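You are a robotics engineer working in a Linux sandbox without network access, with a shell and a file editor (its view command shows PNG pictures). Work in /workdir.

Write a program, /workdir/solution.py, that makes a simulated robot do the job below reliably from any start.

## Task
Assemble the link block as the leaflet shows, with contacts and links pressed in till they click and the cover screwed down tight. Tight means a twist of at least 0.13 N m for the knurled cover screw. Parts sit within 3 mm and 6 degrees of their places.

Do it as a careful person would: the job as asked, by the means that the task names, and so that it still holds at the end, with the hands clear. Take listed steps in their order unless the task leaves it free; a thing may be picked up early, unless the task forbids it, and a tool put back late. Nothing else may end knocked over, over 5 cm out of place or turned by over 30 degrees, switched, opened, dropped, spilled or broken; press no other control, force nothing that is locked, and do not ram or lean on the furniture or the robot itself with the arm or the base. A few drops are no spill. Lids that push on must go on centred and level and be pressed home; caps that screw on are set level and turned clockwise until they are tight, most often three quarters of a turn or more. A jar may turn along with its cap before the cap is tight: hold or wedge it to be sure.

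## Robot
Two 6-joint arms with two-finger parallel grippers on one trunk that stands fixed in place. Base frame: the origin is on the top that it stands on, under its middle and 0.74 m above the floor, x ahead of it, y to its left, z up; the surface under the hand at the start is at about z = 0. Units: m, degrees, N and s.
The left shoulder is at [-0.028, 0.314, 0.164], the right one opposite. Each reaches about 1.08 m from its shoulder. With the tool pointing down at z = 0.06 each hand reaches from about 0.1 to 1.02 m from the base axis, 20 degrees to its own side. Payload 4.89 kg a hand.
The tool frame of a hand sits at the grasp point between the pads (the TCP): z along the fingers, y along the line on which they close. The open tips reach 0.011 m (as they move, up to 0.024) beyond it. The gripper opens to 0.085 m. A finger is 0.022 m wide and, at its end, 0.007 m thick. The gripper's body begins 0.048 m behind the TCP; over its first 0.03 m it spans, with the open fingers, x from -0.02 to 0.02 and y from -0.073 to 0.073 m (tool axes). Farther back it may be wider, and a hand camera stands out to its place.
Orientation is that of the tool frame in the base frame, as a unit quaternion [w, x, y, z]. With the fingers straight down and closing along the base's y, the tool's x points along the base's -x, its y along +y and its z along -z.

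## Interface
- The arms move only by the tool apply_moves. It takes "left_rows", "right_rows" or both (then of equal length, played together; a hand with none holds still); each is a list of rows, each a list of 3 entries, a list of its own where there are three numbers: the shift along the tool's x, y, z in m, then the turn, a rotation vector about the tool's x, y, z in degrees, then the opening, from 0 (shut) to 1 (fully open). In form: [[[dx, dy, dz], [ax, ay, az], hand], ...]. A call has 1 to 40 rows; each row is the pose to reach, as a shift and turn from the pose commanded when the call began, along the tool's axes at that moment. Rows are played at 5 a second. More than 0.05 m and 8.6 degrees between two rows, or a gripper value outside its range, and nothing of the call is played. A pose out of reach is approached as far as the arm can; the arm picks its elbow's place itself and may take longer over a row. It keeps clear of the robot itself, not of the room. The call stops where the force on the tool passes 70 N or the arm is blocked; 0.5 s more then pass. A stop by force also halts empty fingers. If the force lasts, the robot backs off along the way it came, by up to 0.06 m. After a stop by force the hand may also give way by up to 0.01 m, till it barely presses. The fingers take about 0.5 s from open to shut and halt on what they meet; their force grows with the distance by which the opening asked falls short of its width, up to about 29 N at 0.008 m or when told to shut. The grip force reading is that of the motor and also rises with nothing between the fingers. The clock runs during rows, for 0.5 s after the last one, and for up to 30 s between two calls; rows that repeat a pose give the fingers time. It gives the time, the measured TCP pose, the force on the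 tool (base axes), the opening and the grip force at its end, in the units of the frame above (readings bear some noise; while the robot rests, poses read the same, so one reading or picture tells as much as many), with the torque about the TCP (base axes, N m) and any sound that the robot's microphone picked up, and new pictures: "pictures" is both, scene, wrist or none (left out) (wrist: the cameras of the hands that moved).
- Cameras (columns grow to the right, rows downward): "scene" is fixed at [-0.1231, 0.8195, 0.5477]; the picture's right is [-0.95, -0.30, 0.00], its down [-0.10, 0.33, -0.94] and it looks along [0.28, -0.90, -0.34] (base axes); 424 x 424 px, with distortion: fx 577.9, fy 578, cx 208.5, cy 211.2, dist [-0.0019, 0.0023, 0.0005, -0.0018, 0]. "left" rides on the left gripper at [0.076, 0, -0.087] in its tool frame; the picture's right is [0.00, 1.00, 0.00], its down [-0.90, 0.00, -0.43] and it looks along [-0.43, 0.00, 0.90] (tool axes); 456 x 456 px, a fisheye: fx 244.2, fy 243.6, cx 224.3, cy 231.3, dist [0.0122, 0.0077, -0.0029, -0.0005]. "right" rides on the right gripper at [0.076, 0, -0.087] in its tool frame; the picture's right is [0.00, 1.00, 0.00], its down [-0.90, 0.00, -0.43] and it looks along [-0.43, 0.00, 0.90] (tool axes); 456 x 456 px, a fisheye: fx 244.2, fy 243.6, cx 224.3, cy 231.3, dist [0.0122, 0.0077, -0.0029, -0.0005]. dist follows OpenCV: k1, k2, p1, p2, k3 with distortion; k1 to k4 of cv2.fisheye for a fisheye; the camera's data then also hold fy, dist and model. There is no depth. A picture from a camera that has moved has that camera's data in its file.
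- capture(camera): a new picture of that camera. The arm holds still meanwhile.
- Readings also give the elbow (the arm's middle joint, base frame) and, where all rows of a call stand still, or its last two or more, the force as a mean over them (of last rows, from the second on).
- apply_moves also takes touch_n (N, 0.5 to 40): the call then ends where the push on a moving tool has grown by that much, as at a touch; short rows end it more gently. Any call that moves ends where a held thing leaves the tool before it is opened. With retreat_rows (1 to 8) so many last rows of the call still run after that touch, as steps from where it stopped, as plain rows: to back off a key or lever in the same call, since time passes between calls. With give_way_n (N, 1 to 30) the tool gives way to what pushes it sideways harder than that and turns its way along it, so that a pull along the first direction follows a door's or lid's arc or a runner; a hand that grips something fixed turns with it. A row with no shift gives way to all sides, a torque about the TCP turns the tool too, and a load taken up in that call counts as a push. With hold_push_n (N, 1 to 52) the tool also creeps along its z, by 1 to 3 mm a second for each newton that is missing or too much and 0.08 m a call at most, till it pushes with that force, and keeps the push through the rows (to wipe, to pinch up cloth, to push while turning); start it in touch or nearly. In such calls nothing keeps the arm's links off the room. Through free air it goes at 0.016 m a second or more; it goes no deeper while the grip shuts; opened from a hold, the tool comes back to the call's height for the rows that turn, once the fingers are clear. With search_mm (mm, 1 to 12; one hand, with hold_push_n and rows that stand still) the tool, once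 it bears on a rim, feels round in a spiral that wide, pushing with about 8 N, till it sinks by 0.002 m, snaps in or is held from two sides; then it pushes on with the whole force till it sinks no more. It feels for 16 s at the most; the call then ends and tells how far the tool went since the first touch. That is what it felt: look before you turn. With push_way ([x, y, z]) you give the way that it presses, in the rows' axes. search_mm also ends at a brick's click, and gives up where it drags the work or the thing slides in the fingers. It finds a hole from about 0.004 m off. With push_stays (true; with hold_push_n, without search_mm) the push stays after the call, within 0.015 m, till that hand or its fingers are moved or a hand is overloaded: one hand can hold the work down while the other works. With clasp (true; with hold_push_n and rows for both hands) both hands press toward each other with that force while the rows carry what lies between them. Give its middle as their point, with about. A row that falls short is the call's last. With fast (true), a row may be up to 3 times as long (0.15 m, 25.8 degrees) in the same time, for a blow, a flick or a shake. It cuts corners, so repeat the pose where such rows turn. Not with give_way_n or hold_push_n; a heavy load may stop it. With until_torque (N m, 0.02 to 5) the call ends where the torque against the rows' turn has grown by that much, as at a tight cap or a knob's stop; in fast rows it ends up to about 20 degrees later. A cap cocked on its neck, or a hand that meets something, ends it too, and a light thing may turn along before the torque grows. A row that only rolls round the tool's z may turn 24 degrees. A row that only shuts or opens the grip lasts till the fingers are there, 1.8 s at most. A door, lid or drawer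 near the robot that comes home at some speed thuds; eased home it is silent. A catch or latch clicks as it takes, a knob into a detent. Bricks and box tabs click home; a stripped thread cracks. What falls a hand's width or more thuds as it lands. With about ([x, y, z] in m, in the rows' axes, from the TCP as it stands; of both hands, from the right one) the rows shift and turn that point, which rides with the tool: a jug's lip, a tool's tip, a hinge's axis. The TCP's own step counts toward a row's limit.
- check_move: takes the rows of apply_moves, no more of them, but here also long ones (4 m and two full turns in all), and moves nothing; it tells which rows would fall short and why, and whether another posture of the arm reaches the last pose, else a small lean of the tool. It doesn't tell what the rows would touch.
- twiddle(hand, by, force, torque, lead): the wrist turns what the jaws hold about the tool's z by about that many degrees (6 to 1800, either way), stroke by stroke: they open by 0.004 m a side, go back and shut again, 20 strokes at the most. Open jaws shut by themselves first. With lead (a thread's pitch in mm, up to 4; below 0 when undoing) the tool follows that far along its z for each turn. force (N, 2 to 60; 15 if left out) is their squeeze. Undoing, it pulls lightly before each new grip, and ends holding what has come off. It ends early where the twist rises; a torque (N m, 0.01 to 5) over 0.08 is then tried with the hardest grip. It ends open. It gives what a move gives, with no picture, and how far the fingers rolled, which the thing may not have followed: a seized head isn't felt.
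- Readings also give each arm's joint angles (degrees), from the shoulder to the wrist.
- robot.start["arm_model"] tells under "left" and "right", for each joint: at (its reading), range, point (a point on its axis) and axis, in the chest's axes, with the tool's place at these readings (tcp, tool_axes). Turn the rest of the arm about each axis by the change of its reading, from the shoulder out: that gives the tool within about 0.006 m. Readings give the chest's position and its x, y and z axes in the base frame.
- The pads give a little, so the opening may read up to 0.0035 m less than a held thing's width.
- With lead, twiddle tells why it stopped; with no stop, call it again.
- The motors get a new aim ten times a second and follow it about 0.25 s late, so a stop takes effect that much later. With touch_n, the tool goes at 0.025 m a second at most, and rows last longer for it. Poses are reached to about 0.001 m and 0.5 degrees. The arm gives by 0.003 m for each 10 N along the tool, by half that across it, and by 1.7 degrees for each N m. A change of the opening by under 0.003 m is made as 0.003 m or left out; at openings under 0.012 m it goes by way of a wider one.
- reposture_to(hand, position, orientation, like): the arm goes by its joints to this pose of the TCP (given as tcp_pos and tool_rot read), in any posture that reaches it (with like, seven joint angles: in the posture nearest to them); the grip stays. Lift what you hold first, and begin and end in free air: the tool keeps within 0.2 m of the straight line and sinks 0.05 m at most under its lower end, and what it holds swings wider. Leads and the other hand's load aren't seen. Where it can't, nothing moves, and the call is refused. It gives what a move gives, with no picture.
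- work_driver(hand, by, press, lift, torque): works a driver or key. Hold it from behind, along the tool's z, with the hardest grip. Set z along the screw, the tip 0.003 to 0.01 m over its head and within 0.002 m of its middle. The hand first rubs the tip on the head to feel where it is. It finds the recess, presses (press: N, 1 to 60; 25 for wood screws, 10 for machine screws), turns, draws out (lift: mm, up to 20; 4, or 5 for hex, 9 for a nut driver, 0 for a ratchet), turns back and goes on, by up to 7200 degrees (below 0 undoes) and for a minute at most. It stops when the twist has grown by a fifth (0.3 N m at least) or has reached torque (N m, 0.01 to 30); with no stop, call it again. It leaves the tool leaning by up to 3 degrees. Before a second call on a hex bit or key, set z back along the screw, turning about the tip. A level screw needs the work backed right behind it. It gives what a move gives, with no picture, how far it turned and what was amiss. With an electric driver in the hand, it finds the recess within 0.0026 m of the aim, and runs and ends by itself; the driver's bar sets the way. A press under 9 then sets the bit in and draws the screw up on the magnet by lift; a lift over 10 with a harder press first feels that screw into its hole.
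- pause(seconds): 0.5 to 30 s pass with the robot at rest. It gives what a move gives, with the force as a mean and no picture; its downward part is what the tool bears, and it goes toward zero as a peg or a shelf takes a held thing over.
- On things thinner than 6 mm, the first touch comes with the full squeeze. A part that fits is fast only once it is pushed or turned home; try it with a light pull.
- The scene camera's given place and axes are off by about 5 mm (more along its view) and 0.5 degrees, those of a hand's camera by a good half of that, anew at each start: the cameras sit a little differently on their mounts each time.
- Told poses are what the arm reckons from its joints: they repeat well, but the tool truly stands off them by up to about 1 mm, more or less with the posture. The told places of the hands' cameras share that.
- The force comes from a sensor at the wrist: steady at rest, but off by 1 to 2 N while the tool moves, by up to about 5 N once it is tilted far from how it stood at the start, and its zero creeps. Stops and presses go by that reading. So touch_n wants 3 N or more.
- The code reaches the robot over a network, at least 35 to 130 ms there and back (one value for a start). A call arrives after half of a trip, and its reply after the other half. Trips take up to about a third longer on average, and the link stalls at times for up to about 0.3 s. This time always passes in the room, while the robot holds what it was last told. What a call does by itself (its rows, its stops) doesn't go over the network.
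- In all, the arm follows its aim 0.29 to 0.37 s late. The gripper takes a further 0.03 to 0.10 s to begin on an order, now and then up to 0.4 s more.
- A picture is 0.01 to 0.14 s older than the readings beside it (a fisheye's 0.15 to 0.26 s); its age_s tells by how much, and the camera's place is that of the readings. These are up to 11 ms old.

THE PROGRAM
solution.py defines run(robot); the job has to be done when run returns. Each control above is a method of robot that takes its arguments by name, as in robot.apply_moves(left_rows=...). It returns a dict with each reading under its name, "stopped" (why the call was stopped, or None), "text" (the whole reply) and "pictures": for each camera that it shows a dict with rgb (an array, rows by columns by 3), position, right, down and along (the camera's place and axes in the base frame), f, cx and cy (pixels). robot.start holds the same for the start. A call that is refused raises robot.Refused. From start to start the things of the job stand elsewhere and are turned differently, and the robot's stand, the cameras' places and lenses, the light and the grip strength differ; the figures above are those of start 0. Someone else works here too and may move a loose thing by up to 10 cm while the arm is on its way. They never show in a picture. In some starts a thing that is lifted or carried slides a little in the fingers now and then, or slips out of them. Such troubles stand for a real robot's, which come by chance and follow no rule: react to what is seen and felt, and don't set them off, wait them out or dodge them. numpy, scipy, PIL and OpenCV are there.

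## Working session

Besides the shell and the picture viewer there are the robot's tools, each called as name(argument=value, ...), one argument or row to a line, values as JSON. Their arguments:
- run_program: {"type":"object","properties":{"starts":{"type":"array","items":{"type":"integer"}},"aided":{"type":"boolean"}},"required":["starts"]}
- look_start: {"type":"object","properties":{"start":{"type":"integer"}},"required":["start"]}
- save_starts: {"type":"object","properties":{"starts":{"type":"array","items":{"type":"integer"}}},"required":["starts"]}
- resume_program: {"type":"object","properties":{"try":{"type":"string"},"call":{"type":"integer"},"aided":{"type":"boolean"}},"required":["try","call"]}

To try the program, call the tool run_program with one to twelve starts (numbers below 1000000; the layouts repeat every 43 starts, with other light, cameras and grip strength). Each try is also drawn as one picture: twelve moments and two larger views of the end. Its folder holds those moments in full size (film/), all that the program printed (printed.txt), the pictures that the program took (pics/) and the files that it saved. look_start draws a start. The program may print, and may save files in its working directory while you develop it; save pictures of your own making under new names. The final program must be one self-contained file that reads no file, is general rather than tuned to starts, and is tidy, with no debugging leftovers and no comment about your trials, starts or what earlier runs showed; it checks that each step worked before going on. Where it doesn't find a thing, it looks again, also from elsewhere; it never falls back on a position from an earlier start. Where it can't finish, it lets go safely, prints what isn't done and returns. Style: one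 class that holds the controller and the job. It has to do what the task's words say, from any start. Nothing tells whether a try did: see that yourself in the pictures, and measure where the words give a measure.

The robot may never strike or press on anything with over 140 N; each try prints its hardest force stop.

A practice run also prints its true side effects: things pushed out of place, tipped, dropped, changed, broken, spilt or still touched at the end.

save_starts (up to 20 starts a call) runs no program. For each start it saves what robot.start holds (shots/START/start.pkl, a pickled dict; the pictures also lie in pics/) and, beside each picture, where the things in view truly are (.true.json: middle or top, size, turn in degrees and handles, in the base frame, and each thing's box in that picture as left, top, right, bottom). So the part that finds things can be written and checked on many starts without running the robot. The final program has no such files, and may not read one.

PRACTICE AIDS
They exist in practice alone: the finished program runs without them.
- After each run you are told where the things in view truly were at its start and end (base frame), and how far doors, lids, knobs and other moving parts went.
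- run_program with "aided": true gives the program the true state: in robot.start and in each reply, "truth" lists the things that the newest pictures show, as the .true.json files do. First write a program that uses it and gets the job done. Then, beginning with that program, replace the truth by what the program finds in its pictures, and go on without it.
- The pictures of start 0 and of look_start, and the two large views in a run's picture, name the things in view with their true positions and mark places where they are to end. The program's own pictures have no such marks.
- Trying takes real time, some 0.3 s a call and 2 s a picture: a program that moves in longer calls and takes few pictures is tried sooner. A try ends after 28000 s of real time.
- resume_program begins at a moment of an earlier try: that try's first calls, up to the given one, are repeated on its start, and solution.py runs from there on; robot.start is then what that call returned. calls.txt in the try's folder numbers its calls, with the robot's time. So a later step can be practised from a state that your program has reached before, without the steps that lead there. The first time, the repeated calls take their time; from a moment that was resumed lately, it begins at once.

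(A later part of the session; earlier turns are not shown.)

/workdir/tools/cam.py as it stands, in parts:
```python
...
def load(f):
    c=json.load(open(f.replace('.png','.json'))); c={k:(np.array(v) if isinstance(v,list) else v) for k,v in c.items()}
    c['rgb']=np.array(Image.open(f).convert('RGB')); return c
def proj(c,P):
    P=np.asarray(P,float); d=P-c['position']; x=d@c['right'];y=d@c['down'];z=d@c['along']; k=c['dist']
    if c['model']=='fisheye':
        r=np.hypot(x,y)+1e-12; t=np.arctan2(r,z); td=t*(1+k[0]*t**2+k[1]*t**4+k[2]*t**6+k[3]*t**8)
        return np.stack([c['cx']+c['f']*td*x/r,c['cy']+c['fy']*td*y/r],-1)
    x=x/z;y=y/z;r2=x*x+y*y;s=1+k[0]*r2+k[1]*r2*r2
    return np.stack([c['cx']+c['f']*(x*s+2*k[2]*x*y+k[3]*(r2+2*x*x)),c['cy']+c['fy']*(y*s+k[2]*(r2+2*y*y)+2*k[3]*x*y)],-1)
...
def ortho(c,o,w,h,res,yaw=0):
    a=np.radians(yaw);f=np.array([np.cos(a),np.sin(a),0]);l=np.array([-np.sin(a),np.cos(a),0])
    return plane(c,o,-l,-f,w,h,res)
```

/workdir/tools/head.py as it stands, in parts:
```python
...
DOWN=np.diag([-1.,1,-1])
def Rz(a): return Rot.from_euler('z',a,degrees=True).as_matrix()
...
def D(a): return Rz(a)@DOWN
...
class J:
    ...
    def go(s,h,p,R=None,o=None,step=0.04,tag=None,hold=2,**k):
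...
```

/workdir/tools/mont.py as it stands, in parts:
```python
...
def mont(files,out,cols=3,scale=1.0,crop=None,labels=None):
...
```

View /workdir/v/a.png

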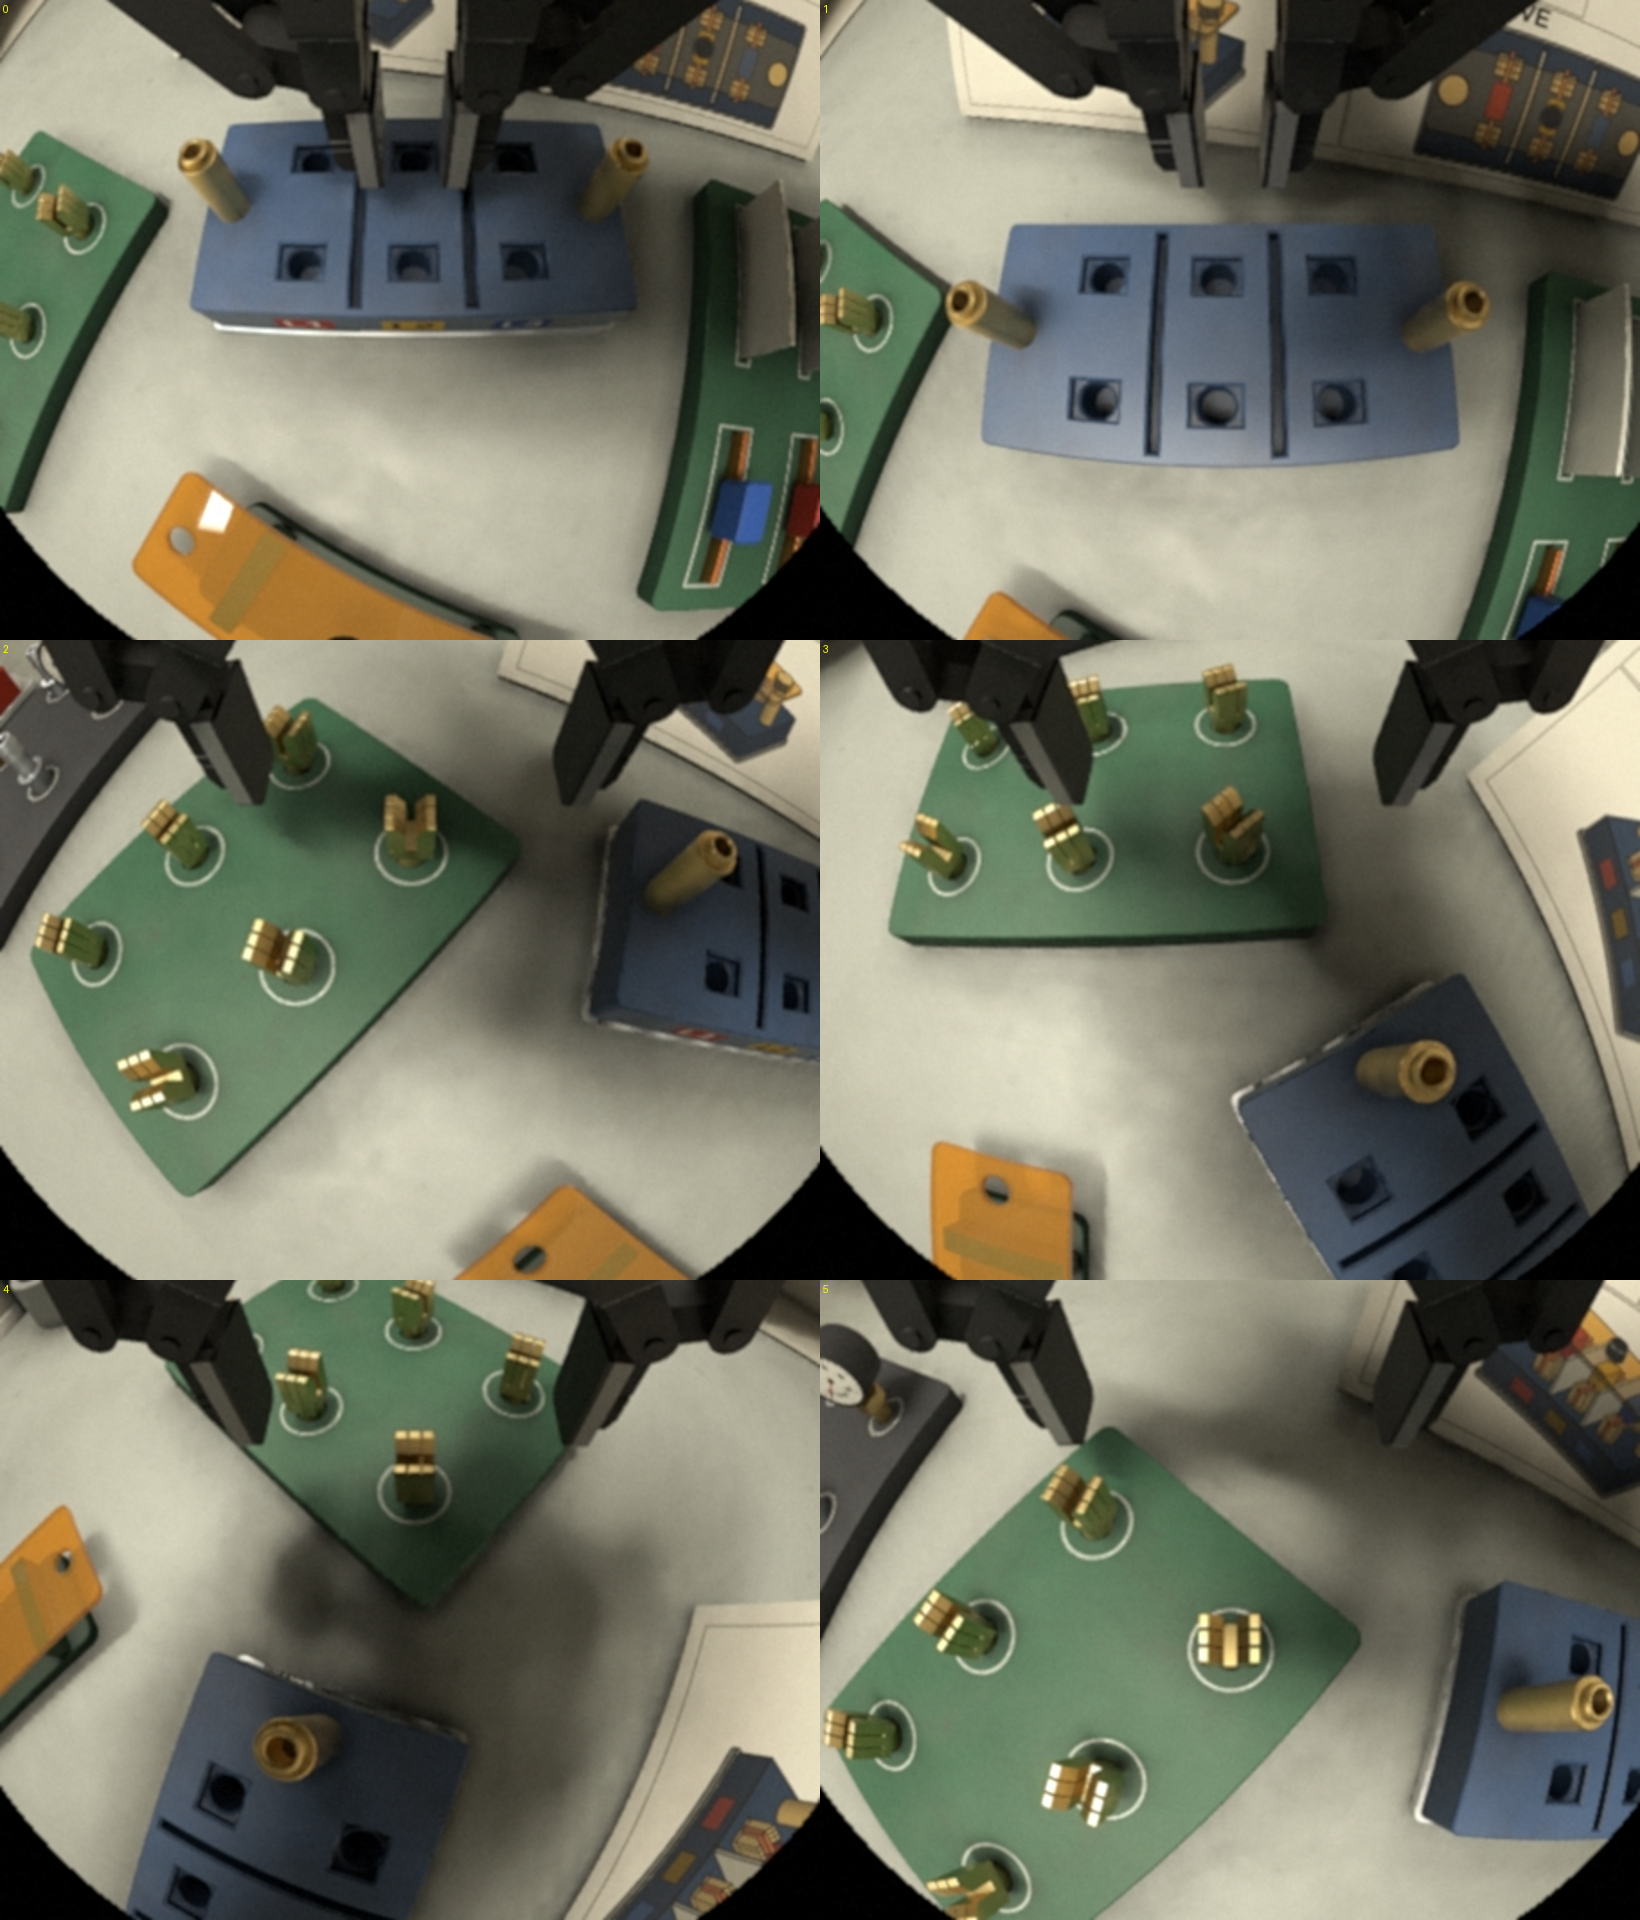

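```bash
cd /workdir; cat > tools/truth.py <<'E'
import json
def truth(s):
    T={}
    for c in ['scene','right','left']:
        for t in json.load(open(f'/workdir/shots/{s}/pics/000_{c}.true.json'))['things']:
            T[(t['name'],tuple(t['centre']))]=t
    return list(T.values())
E
python3 - <<'E'
import sys; sys.path.insert(0,'tools')
from truth import truth
import numpy as np, pickle, collections
G=collections.defaultdict(list)
for s in range(40):
    T=truth(s)
    for t in T: G[t['name']].append(t['centre']+[t['yaw'],t['tilt']]+t['size'])
    L=sorted([t for t in T if 'blade' in t['name']],key=lambda t:-t['centre'][1])
    d=pickle.load(open(f'shots/{s}/start.pkl','rb'))
    print(s,''.join(t['name'][0] for t in L),L[0]['yaw'],L[0]['centre'][:2],L[-1]['centre'][:2],'dR %.3f dL %.3f'%(min(np.hypot(t['centre'][0]-.06,t['centre'][1]+.42) for t in L),max(np.hypot(t['centre'][0]-.06,t['centre'][1]-.42) for t in L)),np.round(d['left_tcp_pos'],2),np.round(d['right_tcp_pos'],2),d['arm_model']['right']['point'][0][:2],d['chest position'][2])
np.set_printoptions(suppress=True,linewidth=200)
for k,v in G.items():
    v=np.array(v);print(k,len(v),v.min(0),v.max(0))
E
```

```text
0 bry -101.0 [0.242, -0.37] [0.225, -0.461] dR 0.170 dL 0.896 [ 0.39 -0.03  0.35] [ 0.33 -0.34  0.33] [0.06, -0.42] 0.1639
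1 bry -82.0 [0.18, -0.391] [0.193, -0.482] dR 0.123 dL 0.912 [ 0.47 -0.04  0.25] [ 0.27 -0.39  0.35] [0.06, -0.42] 0.1639
2 bry -97.0 [0.219, -0.386] [0.208, -0.478] dR 0.154 dL 0.910 [ 0.47 -0.03  0.28] [ 0.27 -0.39  0.31] [0.06, -0.42] 0.1638
3 bry -98.0 [0.271, -0.386] [0.258, -0.477] dR 0.205 dL 0.919 [ 0.39 -0.05  0.32] [ 0.3  -0.36  0.29] [0.06, -0.42] 0.164
4 bry -92.0 [0.246, -0.392] [0.243, -0.484] dR 0.186 dL 0.922 [ 0.47 -0.03  0.26] [ 0.32 -0.35  0.25] [0.06, -0.42] 0.1638
5 bry -87.0 [0.204, -0.402] [0.208, -0.494] dR 0.145 dL 0.926 [ 0.38 -0.06  0.32] [ 0.32 -0.35  0.25] [0.06, -0.42] 0.164
6 bry -90.0 [0.21, -0.379] [0.21, -0.471] dR 0.150 dL 0.904 [ 0.38 -0.06  0.31] [ 0.27 -0.39  0.33] [0.06, -0.42] 0.164
7 bry -93.0 [0.239, -0.378] [0.234, -0.47] dR 0.177 dL 0.907 [ 0.47 -0.03  0.26] [ 0.26 -0.4   0.29] [0.06, -0.42] 0.164
8 bry -94.0 [0.212, -0.371] [0.205, -0.463] dR 0.149 dL 0.895 [ 0.47 -0.08  0.32] [ 0.27 -0.39  0.34] [0.06, -0.42] 0.1639
9 bry -78.0 [0.258, -0.396] [0.277, -0.486] dR 0.199 dL 0.932 [ 0.47 -0.09  0.31] [ 0.33 -0.34  0.33] [0.06, -0.42] 0.1639
10 bry -81.0 [0.254, -0.397] [0.269, -0.488] dR 0.195 dL 0.932 [ 0.38 -0.06  0.29] [ 0.32 -0.35  0.33] [0.06, -0.42] 0.164
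11 bry -91.0 [0.221, -0.38] [0.219, -0.472] dR 0.160 dL 0.906 [ 0.56 -0.01  0.33] [ 0.3  -0.36  0.31] [0.06, -0.42] 0.1639
12 bry -94.0 [0.275, -0.389] [0.27, -0.481] dR 0.214 dL 0.925 [ 0.47 -0.08  0.26] [ 0.26 -0.4   0.33] [0.06, -0.42] 0.1639
13 bry -98.0 [0.286, -0.379] [0.273, -0.47] dR 0.219 dL 0.915 [ 0.39 -0.02  0.34] [ 0.26 -0.4   0.27] [0.06, -0.42] 0.1639
14 bry -97.0 [0.209, -0.387] [0.198, -0.478] dR 0.144 dL 0.909 [ 0.47 -0.03  0.29] [ 0.28 -0.38  0.28] [0.06, -0.42] 0.1639
15 bry -85.0 [0.263, -0.401] [0.271, -0.493] dR 0.204 dL 0.937 [ 0.56 -0.05  0.31] [ 0.33 -0.34  0.29] [0.06, -0.42] 0.164
16 bry -95.0 [0.241, -0.378] [0.233, -0.47] dR 0.177 dL 0.907 [ 0.47 -0.09  0.32] [ 0.31 -0.36  0.33] [0.06, -0.42] 0.1639
17 bry -83.0 [0.216, -0.393] [0.227, -0.484] dR 0.158 dL 0.919 [ 0.56 -0.03  0.31] [ 0.3  -0.37  0.28] [0.06, -0.42] 0.1639
18 bry -87.0 [0.244, -0.406] [0.248, -0.498] dR 0.185 dL 0.937 [ 0.39 -0.02  0.35] [ 0.27 -0.39  0.28] [0.06, -0.42] 0.164
19 bry -82.0 [0.255, -0.385] [0.268, -0.476] dR 0.198 dL 0.920 [ 0.38 -0.05  0.33] [ 0.29 -0.38  0.33] [0.06, -0.42] 0.1641
20 bry -101.0 [0.247, -0.374] [0.23, -0.465] dR 0.176 dL 0.901 [ 0.47 -0.02  0.27] [ 0.3  -0.37  0.25] [0.06, -0.42] 0.1638
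21 bry -103.0 [0.22, -0.375] [0.199, -0.465] dR 0.146 dL 0.896 [ 0.47 -0.05  0.27] [ 0.28 -0.38  0.31] [0.06, -0.42] 0.1641
22 bry -90.0 [0.283, -0.379] [0.283, -0.471] dR 0.223 dL 0.918 [ 0.47 -0.09  0.32] [ 0.33 -0.34  0.32] [0.06, -0.42] 0.1641
23 bry -86.0 [0.232, -0.402] [0.239, -0.494] dR 0.173 dL 0.931 [ 0.47 -0.09  0.34] [ 0.27 -0.39  0.35] [0.06, -0.42] 0.164
24 bry -88.0 [0.288, -0.408] [0.291, -0.5] dR 0.228 dL 0.949 [ 0.47 -0.04  0.26] [ 0.33 -0.34  0.32] [0.06, -0.42] 0.1641
25 bry -82.0 [0.195, -0.398] [0.209, -0.489] dR 0.137 dL 0.921 [ 0.38 -0.06  0.32] [ 0.31 -0.36  0.34] [0.06, -0.42] 0.1641
26 bry -89.0 [0.19, -0.383] [0.191, -0.475] dR 0.130 dL 0.905 [ 0.39 -0.05  0.32] [ 0.33 -0.35  0.32] [0.06, -0.42] 0.1639
27 bry -80.0 [0.208, -0.386] [0.225, -0.477] dR 0.152 dL 0.912 [ 0.47 -0.02  0.27] [ 0.33 -0.34  0.3 ] [0.06, -0.42] 0.1642
28 bry -101.0 [0.206, -0.376] [0.188, -0.467] dR 0.136 dL 0.896 [ 0.47 -0.07  0.26] [ 0.31 -0.36  0.34] [0.06, -0.42] 0.1639
29 bry -87.0 [0.276, -0.377] [0.281, -0.469] dR 0.219 dL 0.916 [ 0.39 -0.01  0.34] [ 0.31 -0.36  0.29] [0.06, -0.42] 0.164
30 bry -99.0 [0.266, -0.386] [0.252, -0.477] dR 0.199 dL 0.917 [ 0.47 -0.03  0.3 ] [ 0.29 -0.38  0.34] [0.06, -0.42] 0.164
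31 bry -76.0 [0.191, -0.398] [0.213, -0.488] dR 0.133 dL 0.921 [ 0.47 -0.09  0.3 ] [ 0.28 -0.39  0.26] [0.06, -0.42] 0.1641
32 bry -100.0 [0.21, -0.369] [0.195, -0.46] dR 0.141 dL 0.890 [ 0.47 -0.02  0.25] [ 0.32 -0.35  0.29] [0.06, -0.42] 0.1641
33 bry -94.0 [0.216, -0.366] [0.209, -0.457] dR 0.153 dL 0.890 [ 0.47 -0.01  0.27] [ 0.3  -0.37  0.29] [0.06, -0.42] 0.1639
34 bry -95.0 [0.28, -0.392] [0.271, -0.484] dR 0.216 dL 0.928 [ 0.47 -0.04  0.26] [ 0.27 -0.39  0.34] [0.06, -0.42] 0.1643
35 bry -81.0 [0.275, -0.395] [0.289, -0.486] dR 0.216 dL 0.934 [ 0.47 -0.08  0.3 ] [ 0.32 -0.35  0.28] [0.06, -0.42] 0.164
36 bry -88.0 [0.21, -0.372] [0.213, -0.464] dR 0.152 dL 0.897 [ 0.47 -0.06  0.29] [ 0.27 -0.39  0.27] [0.06, -0.42] 0.1639
37 bry -99.0 [0.199, -0.378] [0.185, -0.469] dR 0.132 dL 0.898 [ 0.56 -0.01  0.33] [ 0.26 -0.4   0.27] [0.06, -0.42] 0.1639
38 bry -92.0 [0.221, -0.396] [0.218, -0.488] dR 0.162 dL 0.922 [ 0.38 -0.07  0.3 ] [ 0.31 -0.36  0.26] [0.06, -0.42] 0.1641
39 bry -91.0 [0.194, -0.399] [0.192, -0.491] dR 0.135 dL 0.921 [ 0.56 -0.02  0.33] [ 0.29 -0.38  0.32] [0.06, -0.42] 0.1638
blue contact base 40 [   0.321   -0.252    0.036 -123.       0.       0.168    0.088    0.072] [  0.387  -0.214   0.036 -70.      0.      0.168   0.088   0.072]
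white phase barrier 80 [   0.281   -0.447    0.027 -103.       0.       0.003    0.076    0.042] [  0.391  -0.368   0.027 -76.      0.      0.003   0.076   0.042]
amber clear cover 40 [   0.177   -0.256    0.032 -113.       0.       0.164    0.054    0.019] [  0.27   -0.197   0.032 -61.      0.      0.164   0.054   0.019]
heavy fork contact 240 [   0.122   -0.099    0.024 -140.       0.       0.016    0.013    0.04 ] [  0.396   0.048   0.024 -23.      0.      0.016   0.013   0.04 ]
red blade link 40 [   0.187   -0.454    0.023 -103.       0.       0.014    0.064    0.03 ] [  0.289  -0.412   0.023 -76.      0.      0.014   0.064   0.03 ]
yellow blade link 40 [   0.185   -0.5      0.023 -103.       0.       0.014    0.064    0.03 ] [  0.291  -0.457   0.023 -76.      0.      0.014   0.064   0.03 ]
blue blade link 40 [   0.18    -0.408    0.023 -103.       0.       0.014    0.064    0.03 ] [  0.288  -0.366   0.023 -76.      0.      0.014   0.064   0.03 ]
knurled cover screw 80 [ 0.261 -0.496  0.018 27.     0.     0.02   0.02   0.023] [ 0.42  -0.451  0.018 74.     0.     0.02   0.02   0.023]
link block leaflet 19 [  0.543  -0.283   0.133 -95.      0.      0.42    0.193   0.265] [  0.604  -0.128   0.133 -75.      0.      0.42    0.193   0.265]
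green kit board 19 [   0.245   -0.449    0.008 -118.       0.       0.13     0.186    0.016] [  0.335  -0.025   0.008 -76.      0.      0.136   0.2     0.016]
black pressure gauge 2 [  0.354   0.137   0.041 -68.      0.      0.039   0.02    0.074] [  0.354   0.137   0.041 -68.      0.      0.039   0.02    0.074]
```

```bash
cd /workdir; cat >> tools/cam.py <<'E'
import glob,pickle
from scipy.spatial.transform import Rotation as Rot
def pk(run,pat='*'):
    fs=sorted(glob.glob(f'/workdir/runs/{run}*/{pat}.pkl'),key=lambda f:f[-7:])
    return [pickle.load(open(f,'rb')) for f in fs]
def grid(im,res,step=0.01,c=(255,0,0)):
    im=im.copy();h,w=im.shape[:2]
    for i in range(-40,41):
        for k in range(-40,41):
            x=int(round(w/2+i*step/res-.5));y=int(round(h/2+k*step/res-.5))
            if 0<=x<w and 0<=y<h: cv2.circle(im,(x,y),3 if i==k==0 else 1,c,-1)
    return im
E
python3 - <<'E'
import sys; sys.path.insert(0,'tools')
from cam import *; from mont import mont
P=pk('005')
res=0.000125
mont([grid(ortho(P[i]['pic'],[0.354,-0.233,0.026],0.19,0.1,res,6),res) for i in [9,8]],'v/a.png',1,1)
E
```

```text
(no output)
```

View /workdir/v/a.png

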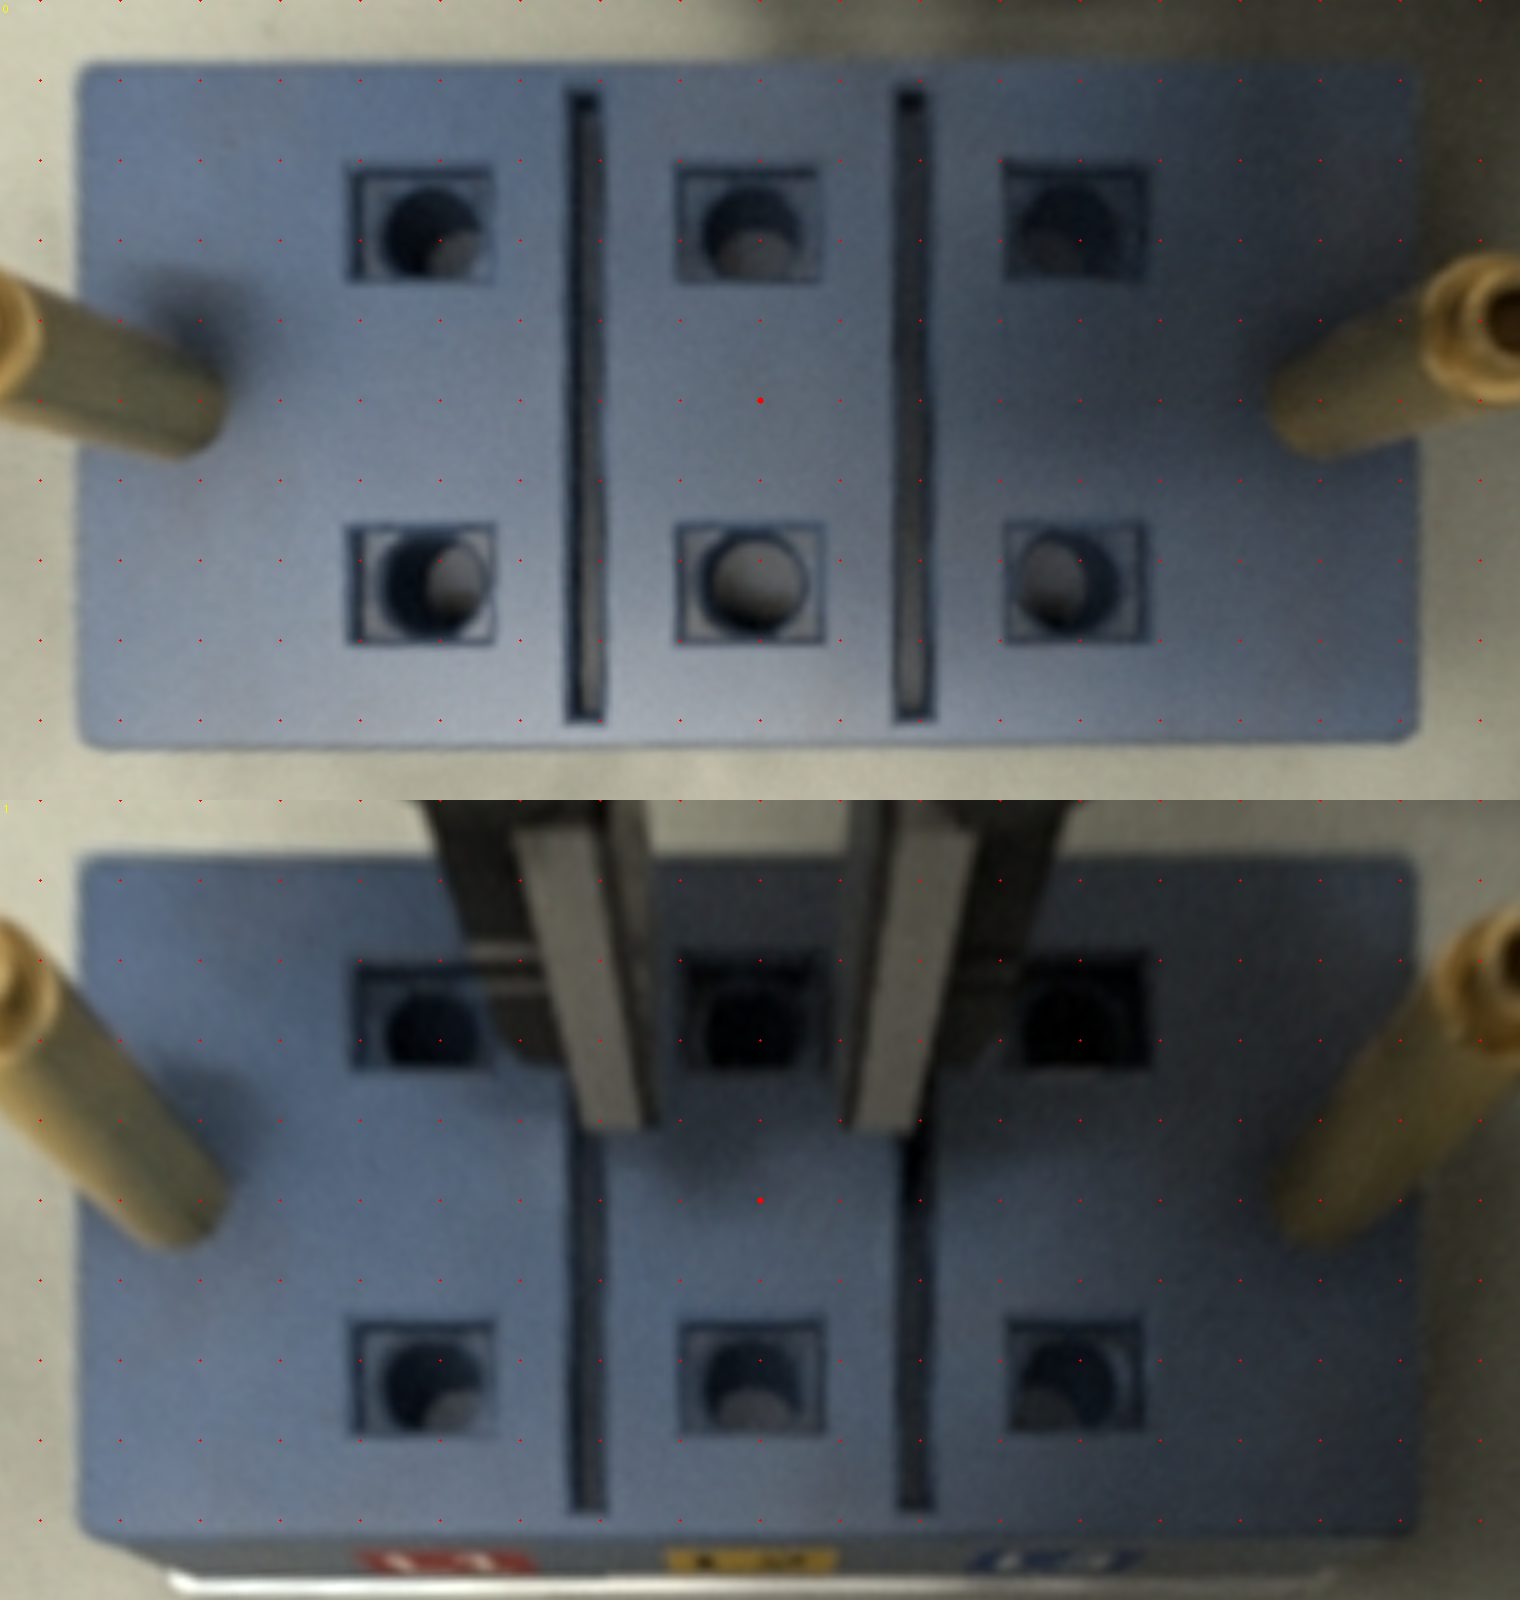

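```bash
cd /workdir; cat > tools/ba.py <<'E'
import sys; sys.path.insert(0,'/workdir/tools')
from cam import *
from scipy.optimize import least_squares
from scipy.ndimage import map_coordinates, gaussian_filter
def q2R(q): return Rot.from_quat([q[1],q[2],q[3],q[0]]).as_matrix()
def fix(p,m,h='right'):
    c=dict(p['pic']); A=np.stack([c['right'],c['down'],c['along']],1)
    U,_,V=np.linalg.svd(A);A=U@V
    c['position']=c['position']+A@m[:3]*1e-3
    A=A@Rot.from_rotvec(m[3:6],degrees=True).as_matrix()
    c['right'],c['down'],c['along']=A.T
    return c
def rect(cx,cy,hx,hy,n,m=0.0015):
    P=[];N=[]
    for ax,s in((0,1),(0,-1),(1,1),(1,-1)):
        L=(hy,hx)[ax]-m
        for t in np.linspace(-L,L,n[ax]):
            P.append([cx+s*hx,cy+t] if ax==0 else [cx+t,cy+s*hy]);N.append([s,0] if ax==0 else [0,s])
    return P,N
def model(g):
    W,Dp,pit,row,sx,sy,lx,ly=np.array(g)*1e-3
    P,N=rect(0,0,Dp/2,W/2,(30,16),0.005);K=[0]*len(P)
    for r in(-1,1):
        for c in(-1,0,1):
            p,n=rect(r*row/2,c*pit,sx/2,sy/2,(4,4),0.003);P+=p;N+=n;K+=[1]*len(p)
        p,n=rect(0,r*pit/2,lx/2,ly/2,(0,14),0.003);P+=p;N+=n;K+=[2]*len(p)
    return np.array(P),np.array(N,float),np.array(K)
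def world(P,pose,z):
    a=np.radians(pose[2]);R=np.array([[np.cos(a),-np.sin(a)],[np.sin(a),np.cos(a)]])
    return np.c_[P@R.T+np.array(pose[:2])*1e-3,np.full(len(P),z*1e-3)]
def measure(c,W,Wn,K,rng):
    u=proj(c,W);n=proj(c,Wn)-u
    T=np.cross(Wn-W,[0,0,1]);t=proj(c,W+T)-u;t/=np.linalg.norm(t,axis=1)[:,None]
    nn=np.c_[-t[:,1],t[:,0]];nn*=np.sign((nn*n).sum(1))[:,None]
    s=np.arange(-rng-1,rng+1.01,0.25)
    img=c['rgb'].astype(float)
    prof=0
    for k in(-1.5,0,1.5):
        Q=u[:,None]+s[None,:,None]*nn[:,None]+k*t[:,None]
        prof=prof+np.stack([map_coordinates(img[...,i],[Q[...,1],Q[...,0]],order=1,mode='nearest') for i in range(3)],-1)/3
    g=(prof[:,8:]-prof[:,:-8]);s=s[4:-4]
    sc=np.where((K==0)[:,None],np.linalg.norm(g,axis=2),g.sum(2)/1.7)
    i=np.clip(np.argmax(sc*np.exp(-.5*(s/rng/1.0)**2),1),1,len(s)-2);r=np.arange(len(i))
    for _ in range(4):
        i=np.clip(i+np.where(sc[r,i+1]>sc[r,i],1,np.where(sc[r,i-1]>sc[r,i],-1,0)),1,len(s)-2)
    a,b,d=sc[r,i-1],sc[r,i],sc[r,i+1]
    off=s[i]+0.25*np.clip(0.5*(a-d)/np.minimum(a-2*b+d,-1e-6),-1,1)
    ok=(b>6)&(b>=a)&(b>=d)&(u>3).all(1)&(u<452).all(1)&(u[:,1]<262)
    ok&=(K>0)|(((c['position']-W)*(Wn-W)).sum(1)<0)
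    return u+off[:,None]*nn,nn,ok
if __name__=='__main__':
    Ps=pk('005','base*')
    x=np.r_[np.zeros(6),354,-233,6,29, 164,84,40,44,15,18,77,5]
    for rng in(5,3,2,1.5,1.5):
        P,N,K=model(x[10:]);obs=[]
        for p in Ps:
            obs.append(measure(fix(p,x),world(P,x[6:9],x[9]),world(P+N*1e-4,x[6:9],x[9]),K,rng))
        def res(x):
            P,N,K=model(x[10:]);W=world(P,x[6:9],x[9])
            return np.concatenate([((proj(fix(p,x),W)-u)*n).sum(1)[ok] for p,(u,n,ok) in zip(Ps,obs)]+[x[:3]/20,x[3:6]/2,[x[16]-77]])
        r=least_squares(res,x,loss='cauchy',f_scale=0.3);x=r.x
        print(np.round(x,2),np.median(np.abs(r.fun)),len(r.fun))
    for p,(u,n,ok) in zip(Ps,obs):
        c=fix(p,x);P,N,K=model(x[10:])
        r=least_squares(lambda y:((proj(c,world(P,y,y[3]))-u)*n).sum(1)[ok],x[6:10],loss='cauchy',f_scale=0.3)
        print(np.round(r.x-x[6:10],2),np.median(np.abs(r.fun)).round(2),ok.sum())
E
python3 tools/ba.py
```

```text
[-5.0000e-01 -5.7500e+00  1.5170e+01  2.0000e-02 -1.7000e-01 -2.9000e-01
  3.5387e+02 -2.3277e+02  6.3900e+00  1.3810e+01  1.6365e+02  8.3810e+01
  3.9820e+01  4.3920e+01  1.4620e+01  1.7980e+01  7.6990e+01  4.5900e+00] 0.3128579464515747 2125
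[-4.2000e-01 -5.6400e+00  1.5140e+01  4.0000e-02 -2.0000e-01 -3.0000e-01
  3.5388e+02 -2.3278e+02  6.4000e+00  1.3890e+01  1.6360e+02  8.3840e+01
  3.9830e+01  4.3950e+01  1.4630e+01  1.8010e+01  7.7000e+01  4.6100e+00] 0.2944538179505664 2110
[-4.1000e-01 -4.6200e+00  1.2920e+01  4.0000e-02 -2.0000e-01 -3.1000e-01
  3.5389e+02 -2.3278e+02  6.4100e+00  1.6170e+01  1.6373e+02  8.3920e+01
  3.9870e+01  4.3980e+01  1.4640e+01  1.8030e+01  7.7000e+01  4.6200e+00] 0.29024900450379426 2095
[-3.9000e-01 -4.8600e+00  1.3450e+01  4.0000e-02 -2.0000e-01 -3.1000e-01
  3.5389e+02 -2.3277e+02  6.4100e+00  1.5600e+01  1.6372e+02  8.3920e+01
  3.9870e+01  4.3980e+01  1.4640e+01  1.8030e+01  7.7000e+01  4.6200e+00] 0.2872049786526762 2085
[-4.0000e-01 -5.2400e+00  1.4270e+01  4.0000e-02 -2.0000e-01 -3.0000e-01
  3.5389e+02 -2.3277e+02  6.4000e+00  1.4740e+01  1.6368e+02  8.3890e+01
  3.9860e+01  4.3980e+01  1.4630e+01  1.8030e+01  7.7000e+01  4.6200e+00] 0.28637929448541416 2084
[-0.17  0.04 -0.04  0.2 ] 0.24 210
[ 0.18  0.38 -0.1  -0.57] 0.25 193
[-0.01 -0.1  -0.02  0.46] 0.3 210
[-0.08 -0.2   0.03 -0.03] 0.24 199
[-0.32 -0.02  0.23 -0.58] 0.29 216
[ 0.1   0.22 -0.    0.2 ] 0.21 225
[ 0.36  0.11  0.02 -0.43] 0.32 239
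[-0.04 -0.17  0.01  0.1 ] 0.24 231
[-0.36 -0.04  0.03  0.13] 0.29 113
[ 0.01 -0.18 -0.01 -0.11] 0.24 241
```

```bash
cd /workdir; cat tools/head.py - > solution.py <<'E'
def run(robot):
    j=J(robot); h='right'
    j.go('left',[0.33,0.25,0.35],DOWN)
    j.go(h,[0.33,-0.15,0.2],D(90),o=0)
    B=np.array([0.3539,-0.2328,0.]); by=6.4
    j.go(h,B+Rz(by)@[0,0.04,0.075],D(96.4))
    j.go(h,B+Rz(by)@[0,0.04,0.04],step=0.003,touch_n=4)
    print(robot.pause(seconds=0.5)['right_force'])
    j.go(h,B+Rz(by)@[0,0.04,0.12],o=0.35)
    C=np.array([0.335,-0.072,0.])
    j.go(h,C+[0,0,0.11],D(114))
    j.go(h,C+[0,0,0.05],step=0.02,tag='c')
    j.go(h,C+[0,0,0.05],o=0,hold=3,tag='c')
    j.go(h,C+[0,0,0.08],step=0.01)
    j.go(h,C+[0,0,0.12],tag='c')
    S=B+Rz(by)@[0.022,0.04,0]
    j.go(h,S+[0,0,0.12],D(96.4))
    j.go(h,S+[0,0,0.085],tag='c')
    j.go(h,S+[0,0,0.05],step=0.003,touch_n=4,tag='c')
    for f in (8,15,22,30):
        r=j.go(h,j.cmd[h][0],hold=5,hold_push_n=f)
    j.go(h,j.cmd[h][0],o=0.3,hold=3,tag='c')
    j.go(h,S+[0,0,0.1],tag='c')
E
```

```text
(no output)
```

run_program(
  starts=[0],
  aided=true,
)

```text
start 0: the program ran to its end; ended at 40 s after 20 calls; force stops 0; side effects: none; picture: runs/006_start0/film.png
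truly, at the start (base frame, m): blue contact base middle [0.354, -0.233, 0.036], turned -84.0 degrees; white phase barrier middle [0.342, -0.389, 0.027], turned -101.0 degrees; white phase barrier middle [0.334, -0.431, 0.027], turned -101.0 degrees; amber clear cover middle [0.189, -0.229, 0.032], turned -113.0 degrees; heavy fork contact middle [0.24, 0.028, 0.024], turned -71.0 degrees; heavy fork contact middle [0.22, -0.035, 0.024], turned -129.0 degrees; heavy fork contact middle [0.298, 0.01, 0.024], turned -97.0 degrees; heavy fork contact middle [0.278, -0.053, 0.024], turned -80.0 degrees; heavy fork contact middle [0.355, -0.009, 0.024], turned -86.0 degrees; heavy fork contact middle [0.335, -0.072, 0.024], turned -66.0 degrees; red blade link middle [0.233, -0.416, 0.023], turned -101.0 degrees; yellow blade link middle [0.225, -0.461, 0.023], turned -101.0 degrees; blue blade link middle [0.242, -0.37, 0.023], turned -101.0 degrees; knurled cover screw middle [0.3, -0.473, 0.018], turned 29.0 degrees; knurled cover screw middle [0.353, -0.483, 0.018], turned 50.0 degrees; link block leaflet middle [0.543, -0.283, 0.133], turned -94.0 degrees
truly, at the end (base frame, m): blue contact base middle [0.354, -0.233, 0.036], turned -84.0 degrees; white phase barrier middle [0.342, -0.389, 0.027], turned -101.0 degrees; white phase barrier middle [0.334, -0.431, 0.027], turned -101.0 degrees; amber clear cover middle [0.189, -0.229, 0.032], turned -113.0 degrees; heavy fork contact middle [0.24, 0.028, 0.024], turned -71.0 degrees; heavy fork contact middle [0.22, -0.035, 0.024], turned -129.0 degrees; heavy fork contact middle [0.298, 0.01, 0.024], turned -97.0 degrees; heavy fork contact middle [0.278, -0.053, 0.024], turned -80.0 degrees; heavy fork contact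 middle [0.355, -0.009, 0.024], turned -86.0 degrees; heavy fork contact middle [0.371, -0.191, 0.031], turned -83.0 degrees; red blade link middle [0.233, -0.416, 0.023], turned -101.0 degrees; yellow blade link middle [0.225, -0.461, 0.023], turned -101.0 degrees; blue blade link middle [0.242, -0.37, 0.023], turned -101.0 degrees; knurled cover screw middle [0.3, -0.473, 0.018], turned 29.0 degrees; knurled cover screw middle [0.353, -0.483, 0.018], turned 50.0 degrees; link block leaflet middle [0.543, -0.283, 0.133], turned -94.0 degrees
   0.075 ] [0.3486, -0.1932, 0.0749] F [0.0, -0.7, 0.6] o 0.0 22.3 j [17, -6, 0, 139, 134, 90, -80] 8.3 
go r [ 0.3494 -0.193   0.04  ] [0.349, -0.1931, 0.0573] F [-0.3, -0.4, 1.3] o 0.0 19.1 j [17, -3, 0, 141, 138, 90, -80] 10.7 ["stopped in row 9 (right hand): the force on the tool changed by as much as was asked; the commanded pose now lies on the row's line, as far along as the tool got"]
[-0.2, 0.3, 0.3]
go r [ 0.3494 -0.193   0.12  ] [0.3493, -0.1929, 0.1201] F [0.4, -0.9, 0.6] o 0.03 0.1 j [17, -11, 0, 135, 124, 90, -80] 13.3 
go r [ 0.335 -0.072  0.11 ] [0.3344, -0.0722, 0.109] F [0.1, -0.5, -0.3] o 0.03 0.1 j [34, 2, 0, 126, 127, 90, -80] 15.3 
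go r [ 0.335 -0.072  0.05 ] [0.334, -0.0722, 0.0498] F [-0.2, -0.3, 0.6] o 0.03 0.1 j [34, 8, 0, 130, 138, 90, -80] 17.1 
go r [ 0.335 -0.072  0.05 ] [0.3347, -0.0721, 0.0501] F [0.1, -0.5, 1.2] o 0.0129 29.0 j [34, 8, 0, 130, 138, 90, -80] 19.1 
go r [ 0.335 -0.072  0.08 ] [0.3345, -0.0724, 0.0795] F [0.0, -0.3, -0.7] o 0.0129 29.2 j [34, 5, 0, 128, 132, 90, -80] 20.9 
go r [ 0.335 -0.072  0.12 ] [0.3351, -0.0721, 0.1198] F [0.3, -0.5, -0.4] o 0.0129 28.7 j [34, 1, 0, 125, 125, 90, -80] 22.3 
go r [ 0.3713 -0.1906  0.12  ] [0.3711, -0.1901, 0.1197] F [0.0, 0.0, -0.2] o 0.0129 28.9 j [16, -8, 0, 133, 125, 90, -80] 24.3 
go r [ 0.3713 -0.1906  0.085 ] [0.3714, -0.1904, 0.085] F [-0.1, -0.7, 0.3] o 0.0129 28.7 j [16, -4, 0, 136, 132, 90, -80] 25.7 
go r [ 0.3713 -0.1906  0.05  ] [0.3715, -0.1908, 0.0732] F [-0.5, -2.0, 1.0] o 0.0129 28.7 j [16, -2, 0, 137, 134, 90, -80] 27.6 ["stopped in row 6 (right hand): the force on the tool changed by as much as was asked; the commanded pose now lies on the row's line, as far along as the tool got"]
go r [ 0.3715 -0.1908  0.0732] [0.3714, -0.1909, 0.0653] F [0.5, -1.3, 0.3] o 0.0129 28.7 j [16, -1, 0, 137, 136, 90, -80] 29.6 
go r [ 0.3714 -0.1909  0.0653] [0.3715, -0.1909, 0.058] F [-2.3, -5.2, 15.5] o 0.0129 29.2 j [16, 0, 0, 138, 138, 90, -80] 31.6 
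go r [ 0.3715 -0.1909  0.058 ] [0.3716, -0.1909, 0.0575] F [-4.1, -6.6, 21.3] o 0.0129 28.7 j [16, 0, 0, 138, 138, 90, -80] 33.6 
go r [ 0.3716 -0.1909  0.0575] [0.3717, -0.1909, 0.0575] F [-6.5, -7.0, 30.4] o 0.0129 28.6 j [16, 0, 0, 138, 138, 90, -81] 35.6 
go r [ 0.3717 -0.1909  0.0575] [0.3716, -0.1909, 0.0576] F [0.0, 0.0, 0.7] o 0.0255 0.2 j [16, 0, 0, 138, 138, 90, -80] 38.2 ['heard: snap']
go r [ 0.3713 -0.1906  0.1   ] [0.3708, -0.1903, 0.0901] F [0.1, 0.1, 0.2] o 0.0255 0.0 j [16, -5, 0, 135, 131, 90, -80] 39.8
```

```bash
cd /workdir; python3 - <<'E'
import sys; sys.path.insert(0,'tools')
from cam import *; from mont import mont
P=pk('006')
mont([np.ascontiguousarray(p['pic']['rgb'][::-1,::-1][130:310,140:320]) for p in P],'v/a.png',4,2.4)
print(P[-2]['r']['text'])
E
```

```text
time_s: 38.2
left_tcp_pos: [0.3301, 0.2495, 0.3497]
left_tool_rot: [0.0, 0.0, 1.0, 0.0]
left_force: [-0.5, 0.0, -0.3]
left_mean force: [-0.55, 0.11, -0.4]
left_ft_torque: [0.0, -0.07, -0.01]
left_opening: 0.0852
left_finger_force: 0.1
left_joint angles: [7.5, -27.8, 0.0, 110.2, 82.3, 90.0, 7.4]
left_elbow: [-0.1381, 0.4391, 0.54]
right_tcp_pos: [0.3716, -0.1909, 0.0576]
right_tool_rot: [0.001, 0.747, -0.665, 0.002]
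right_force: [0.0, 0.0, 0.7]
right_mean force: [-0.16, 0.06, 0.81]
right_ft_torque: [-0.01, 0.0, 0.01]
right_opening: 0.0255
right_finger_force: 0.2
right_joint angles: [16.2, -0.2, 0.0, 137.8, 137.6, 90.2, -80.5]
right_elbow: [0.0569, -0.4141, 0.5891]
right joints allow a turn about the tool's z of: [250.0, -90.0]
chest position: [-0.0001, 0.0001, 0.1639]
chest axes: [[1.0, 0.0, 0.0], [0.0, 1.0, 0.0], [0.0, 0.0, 1.0]]
heard: snap
```

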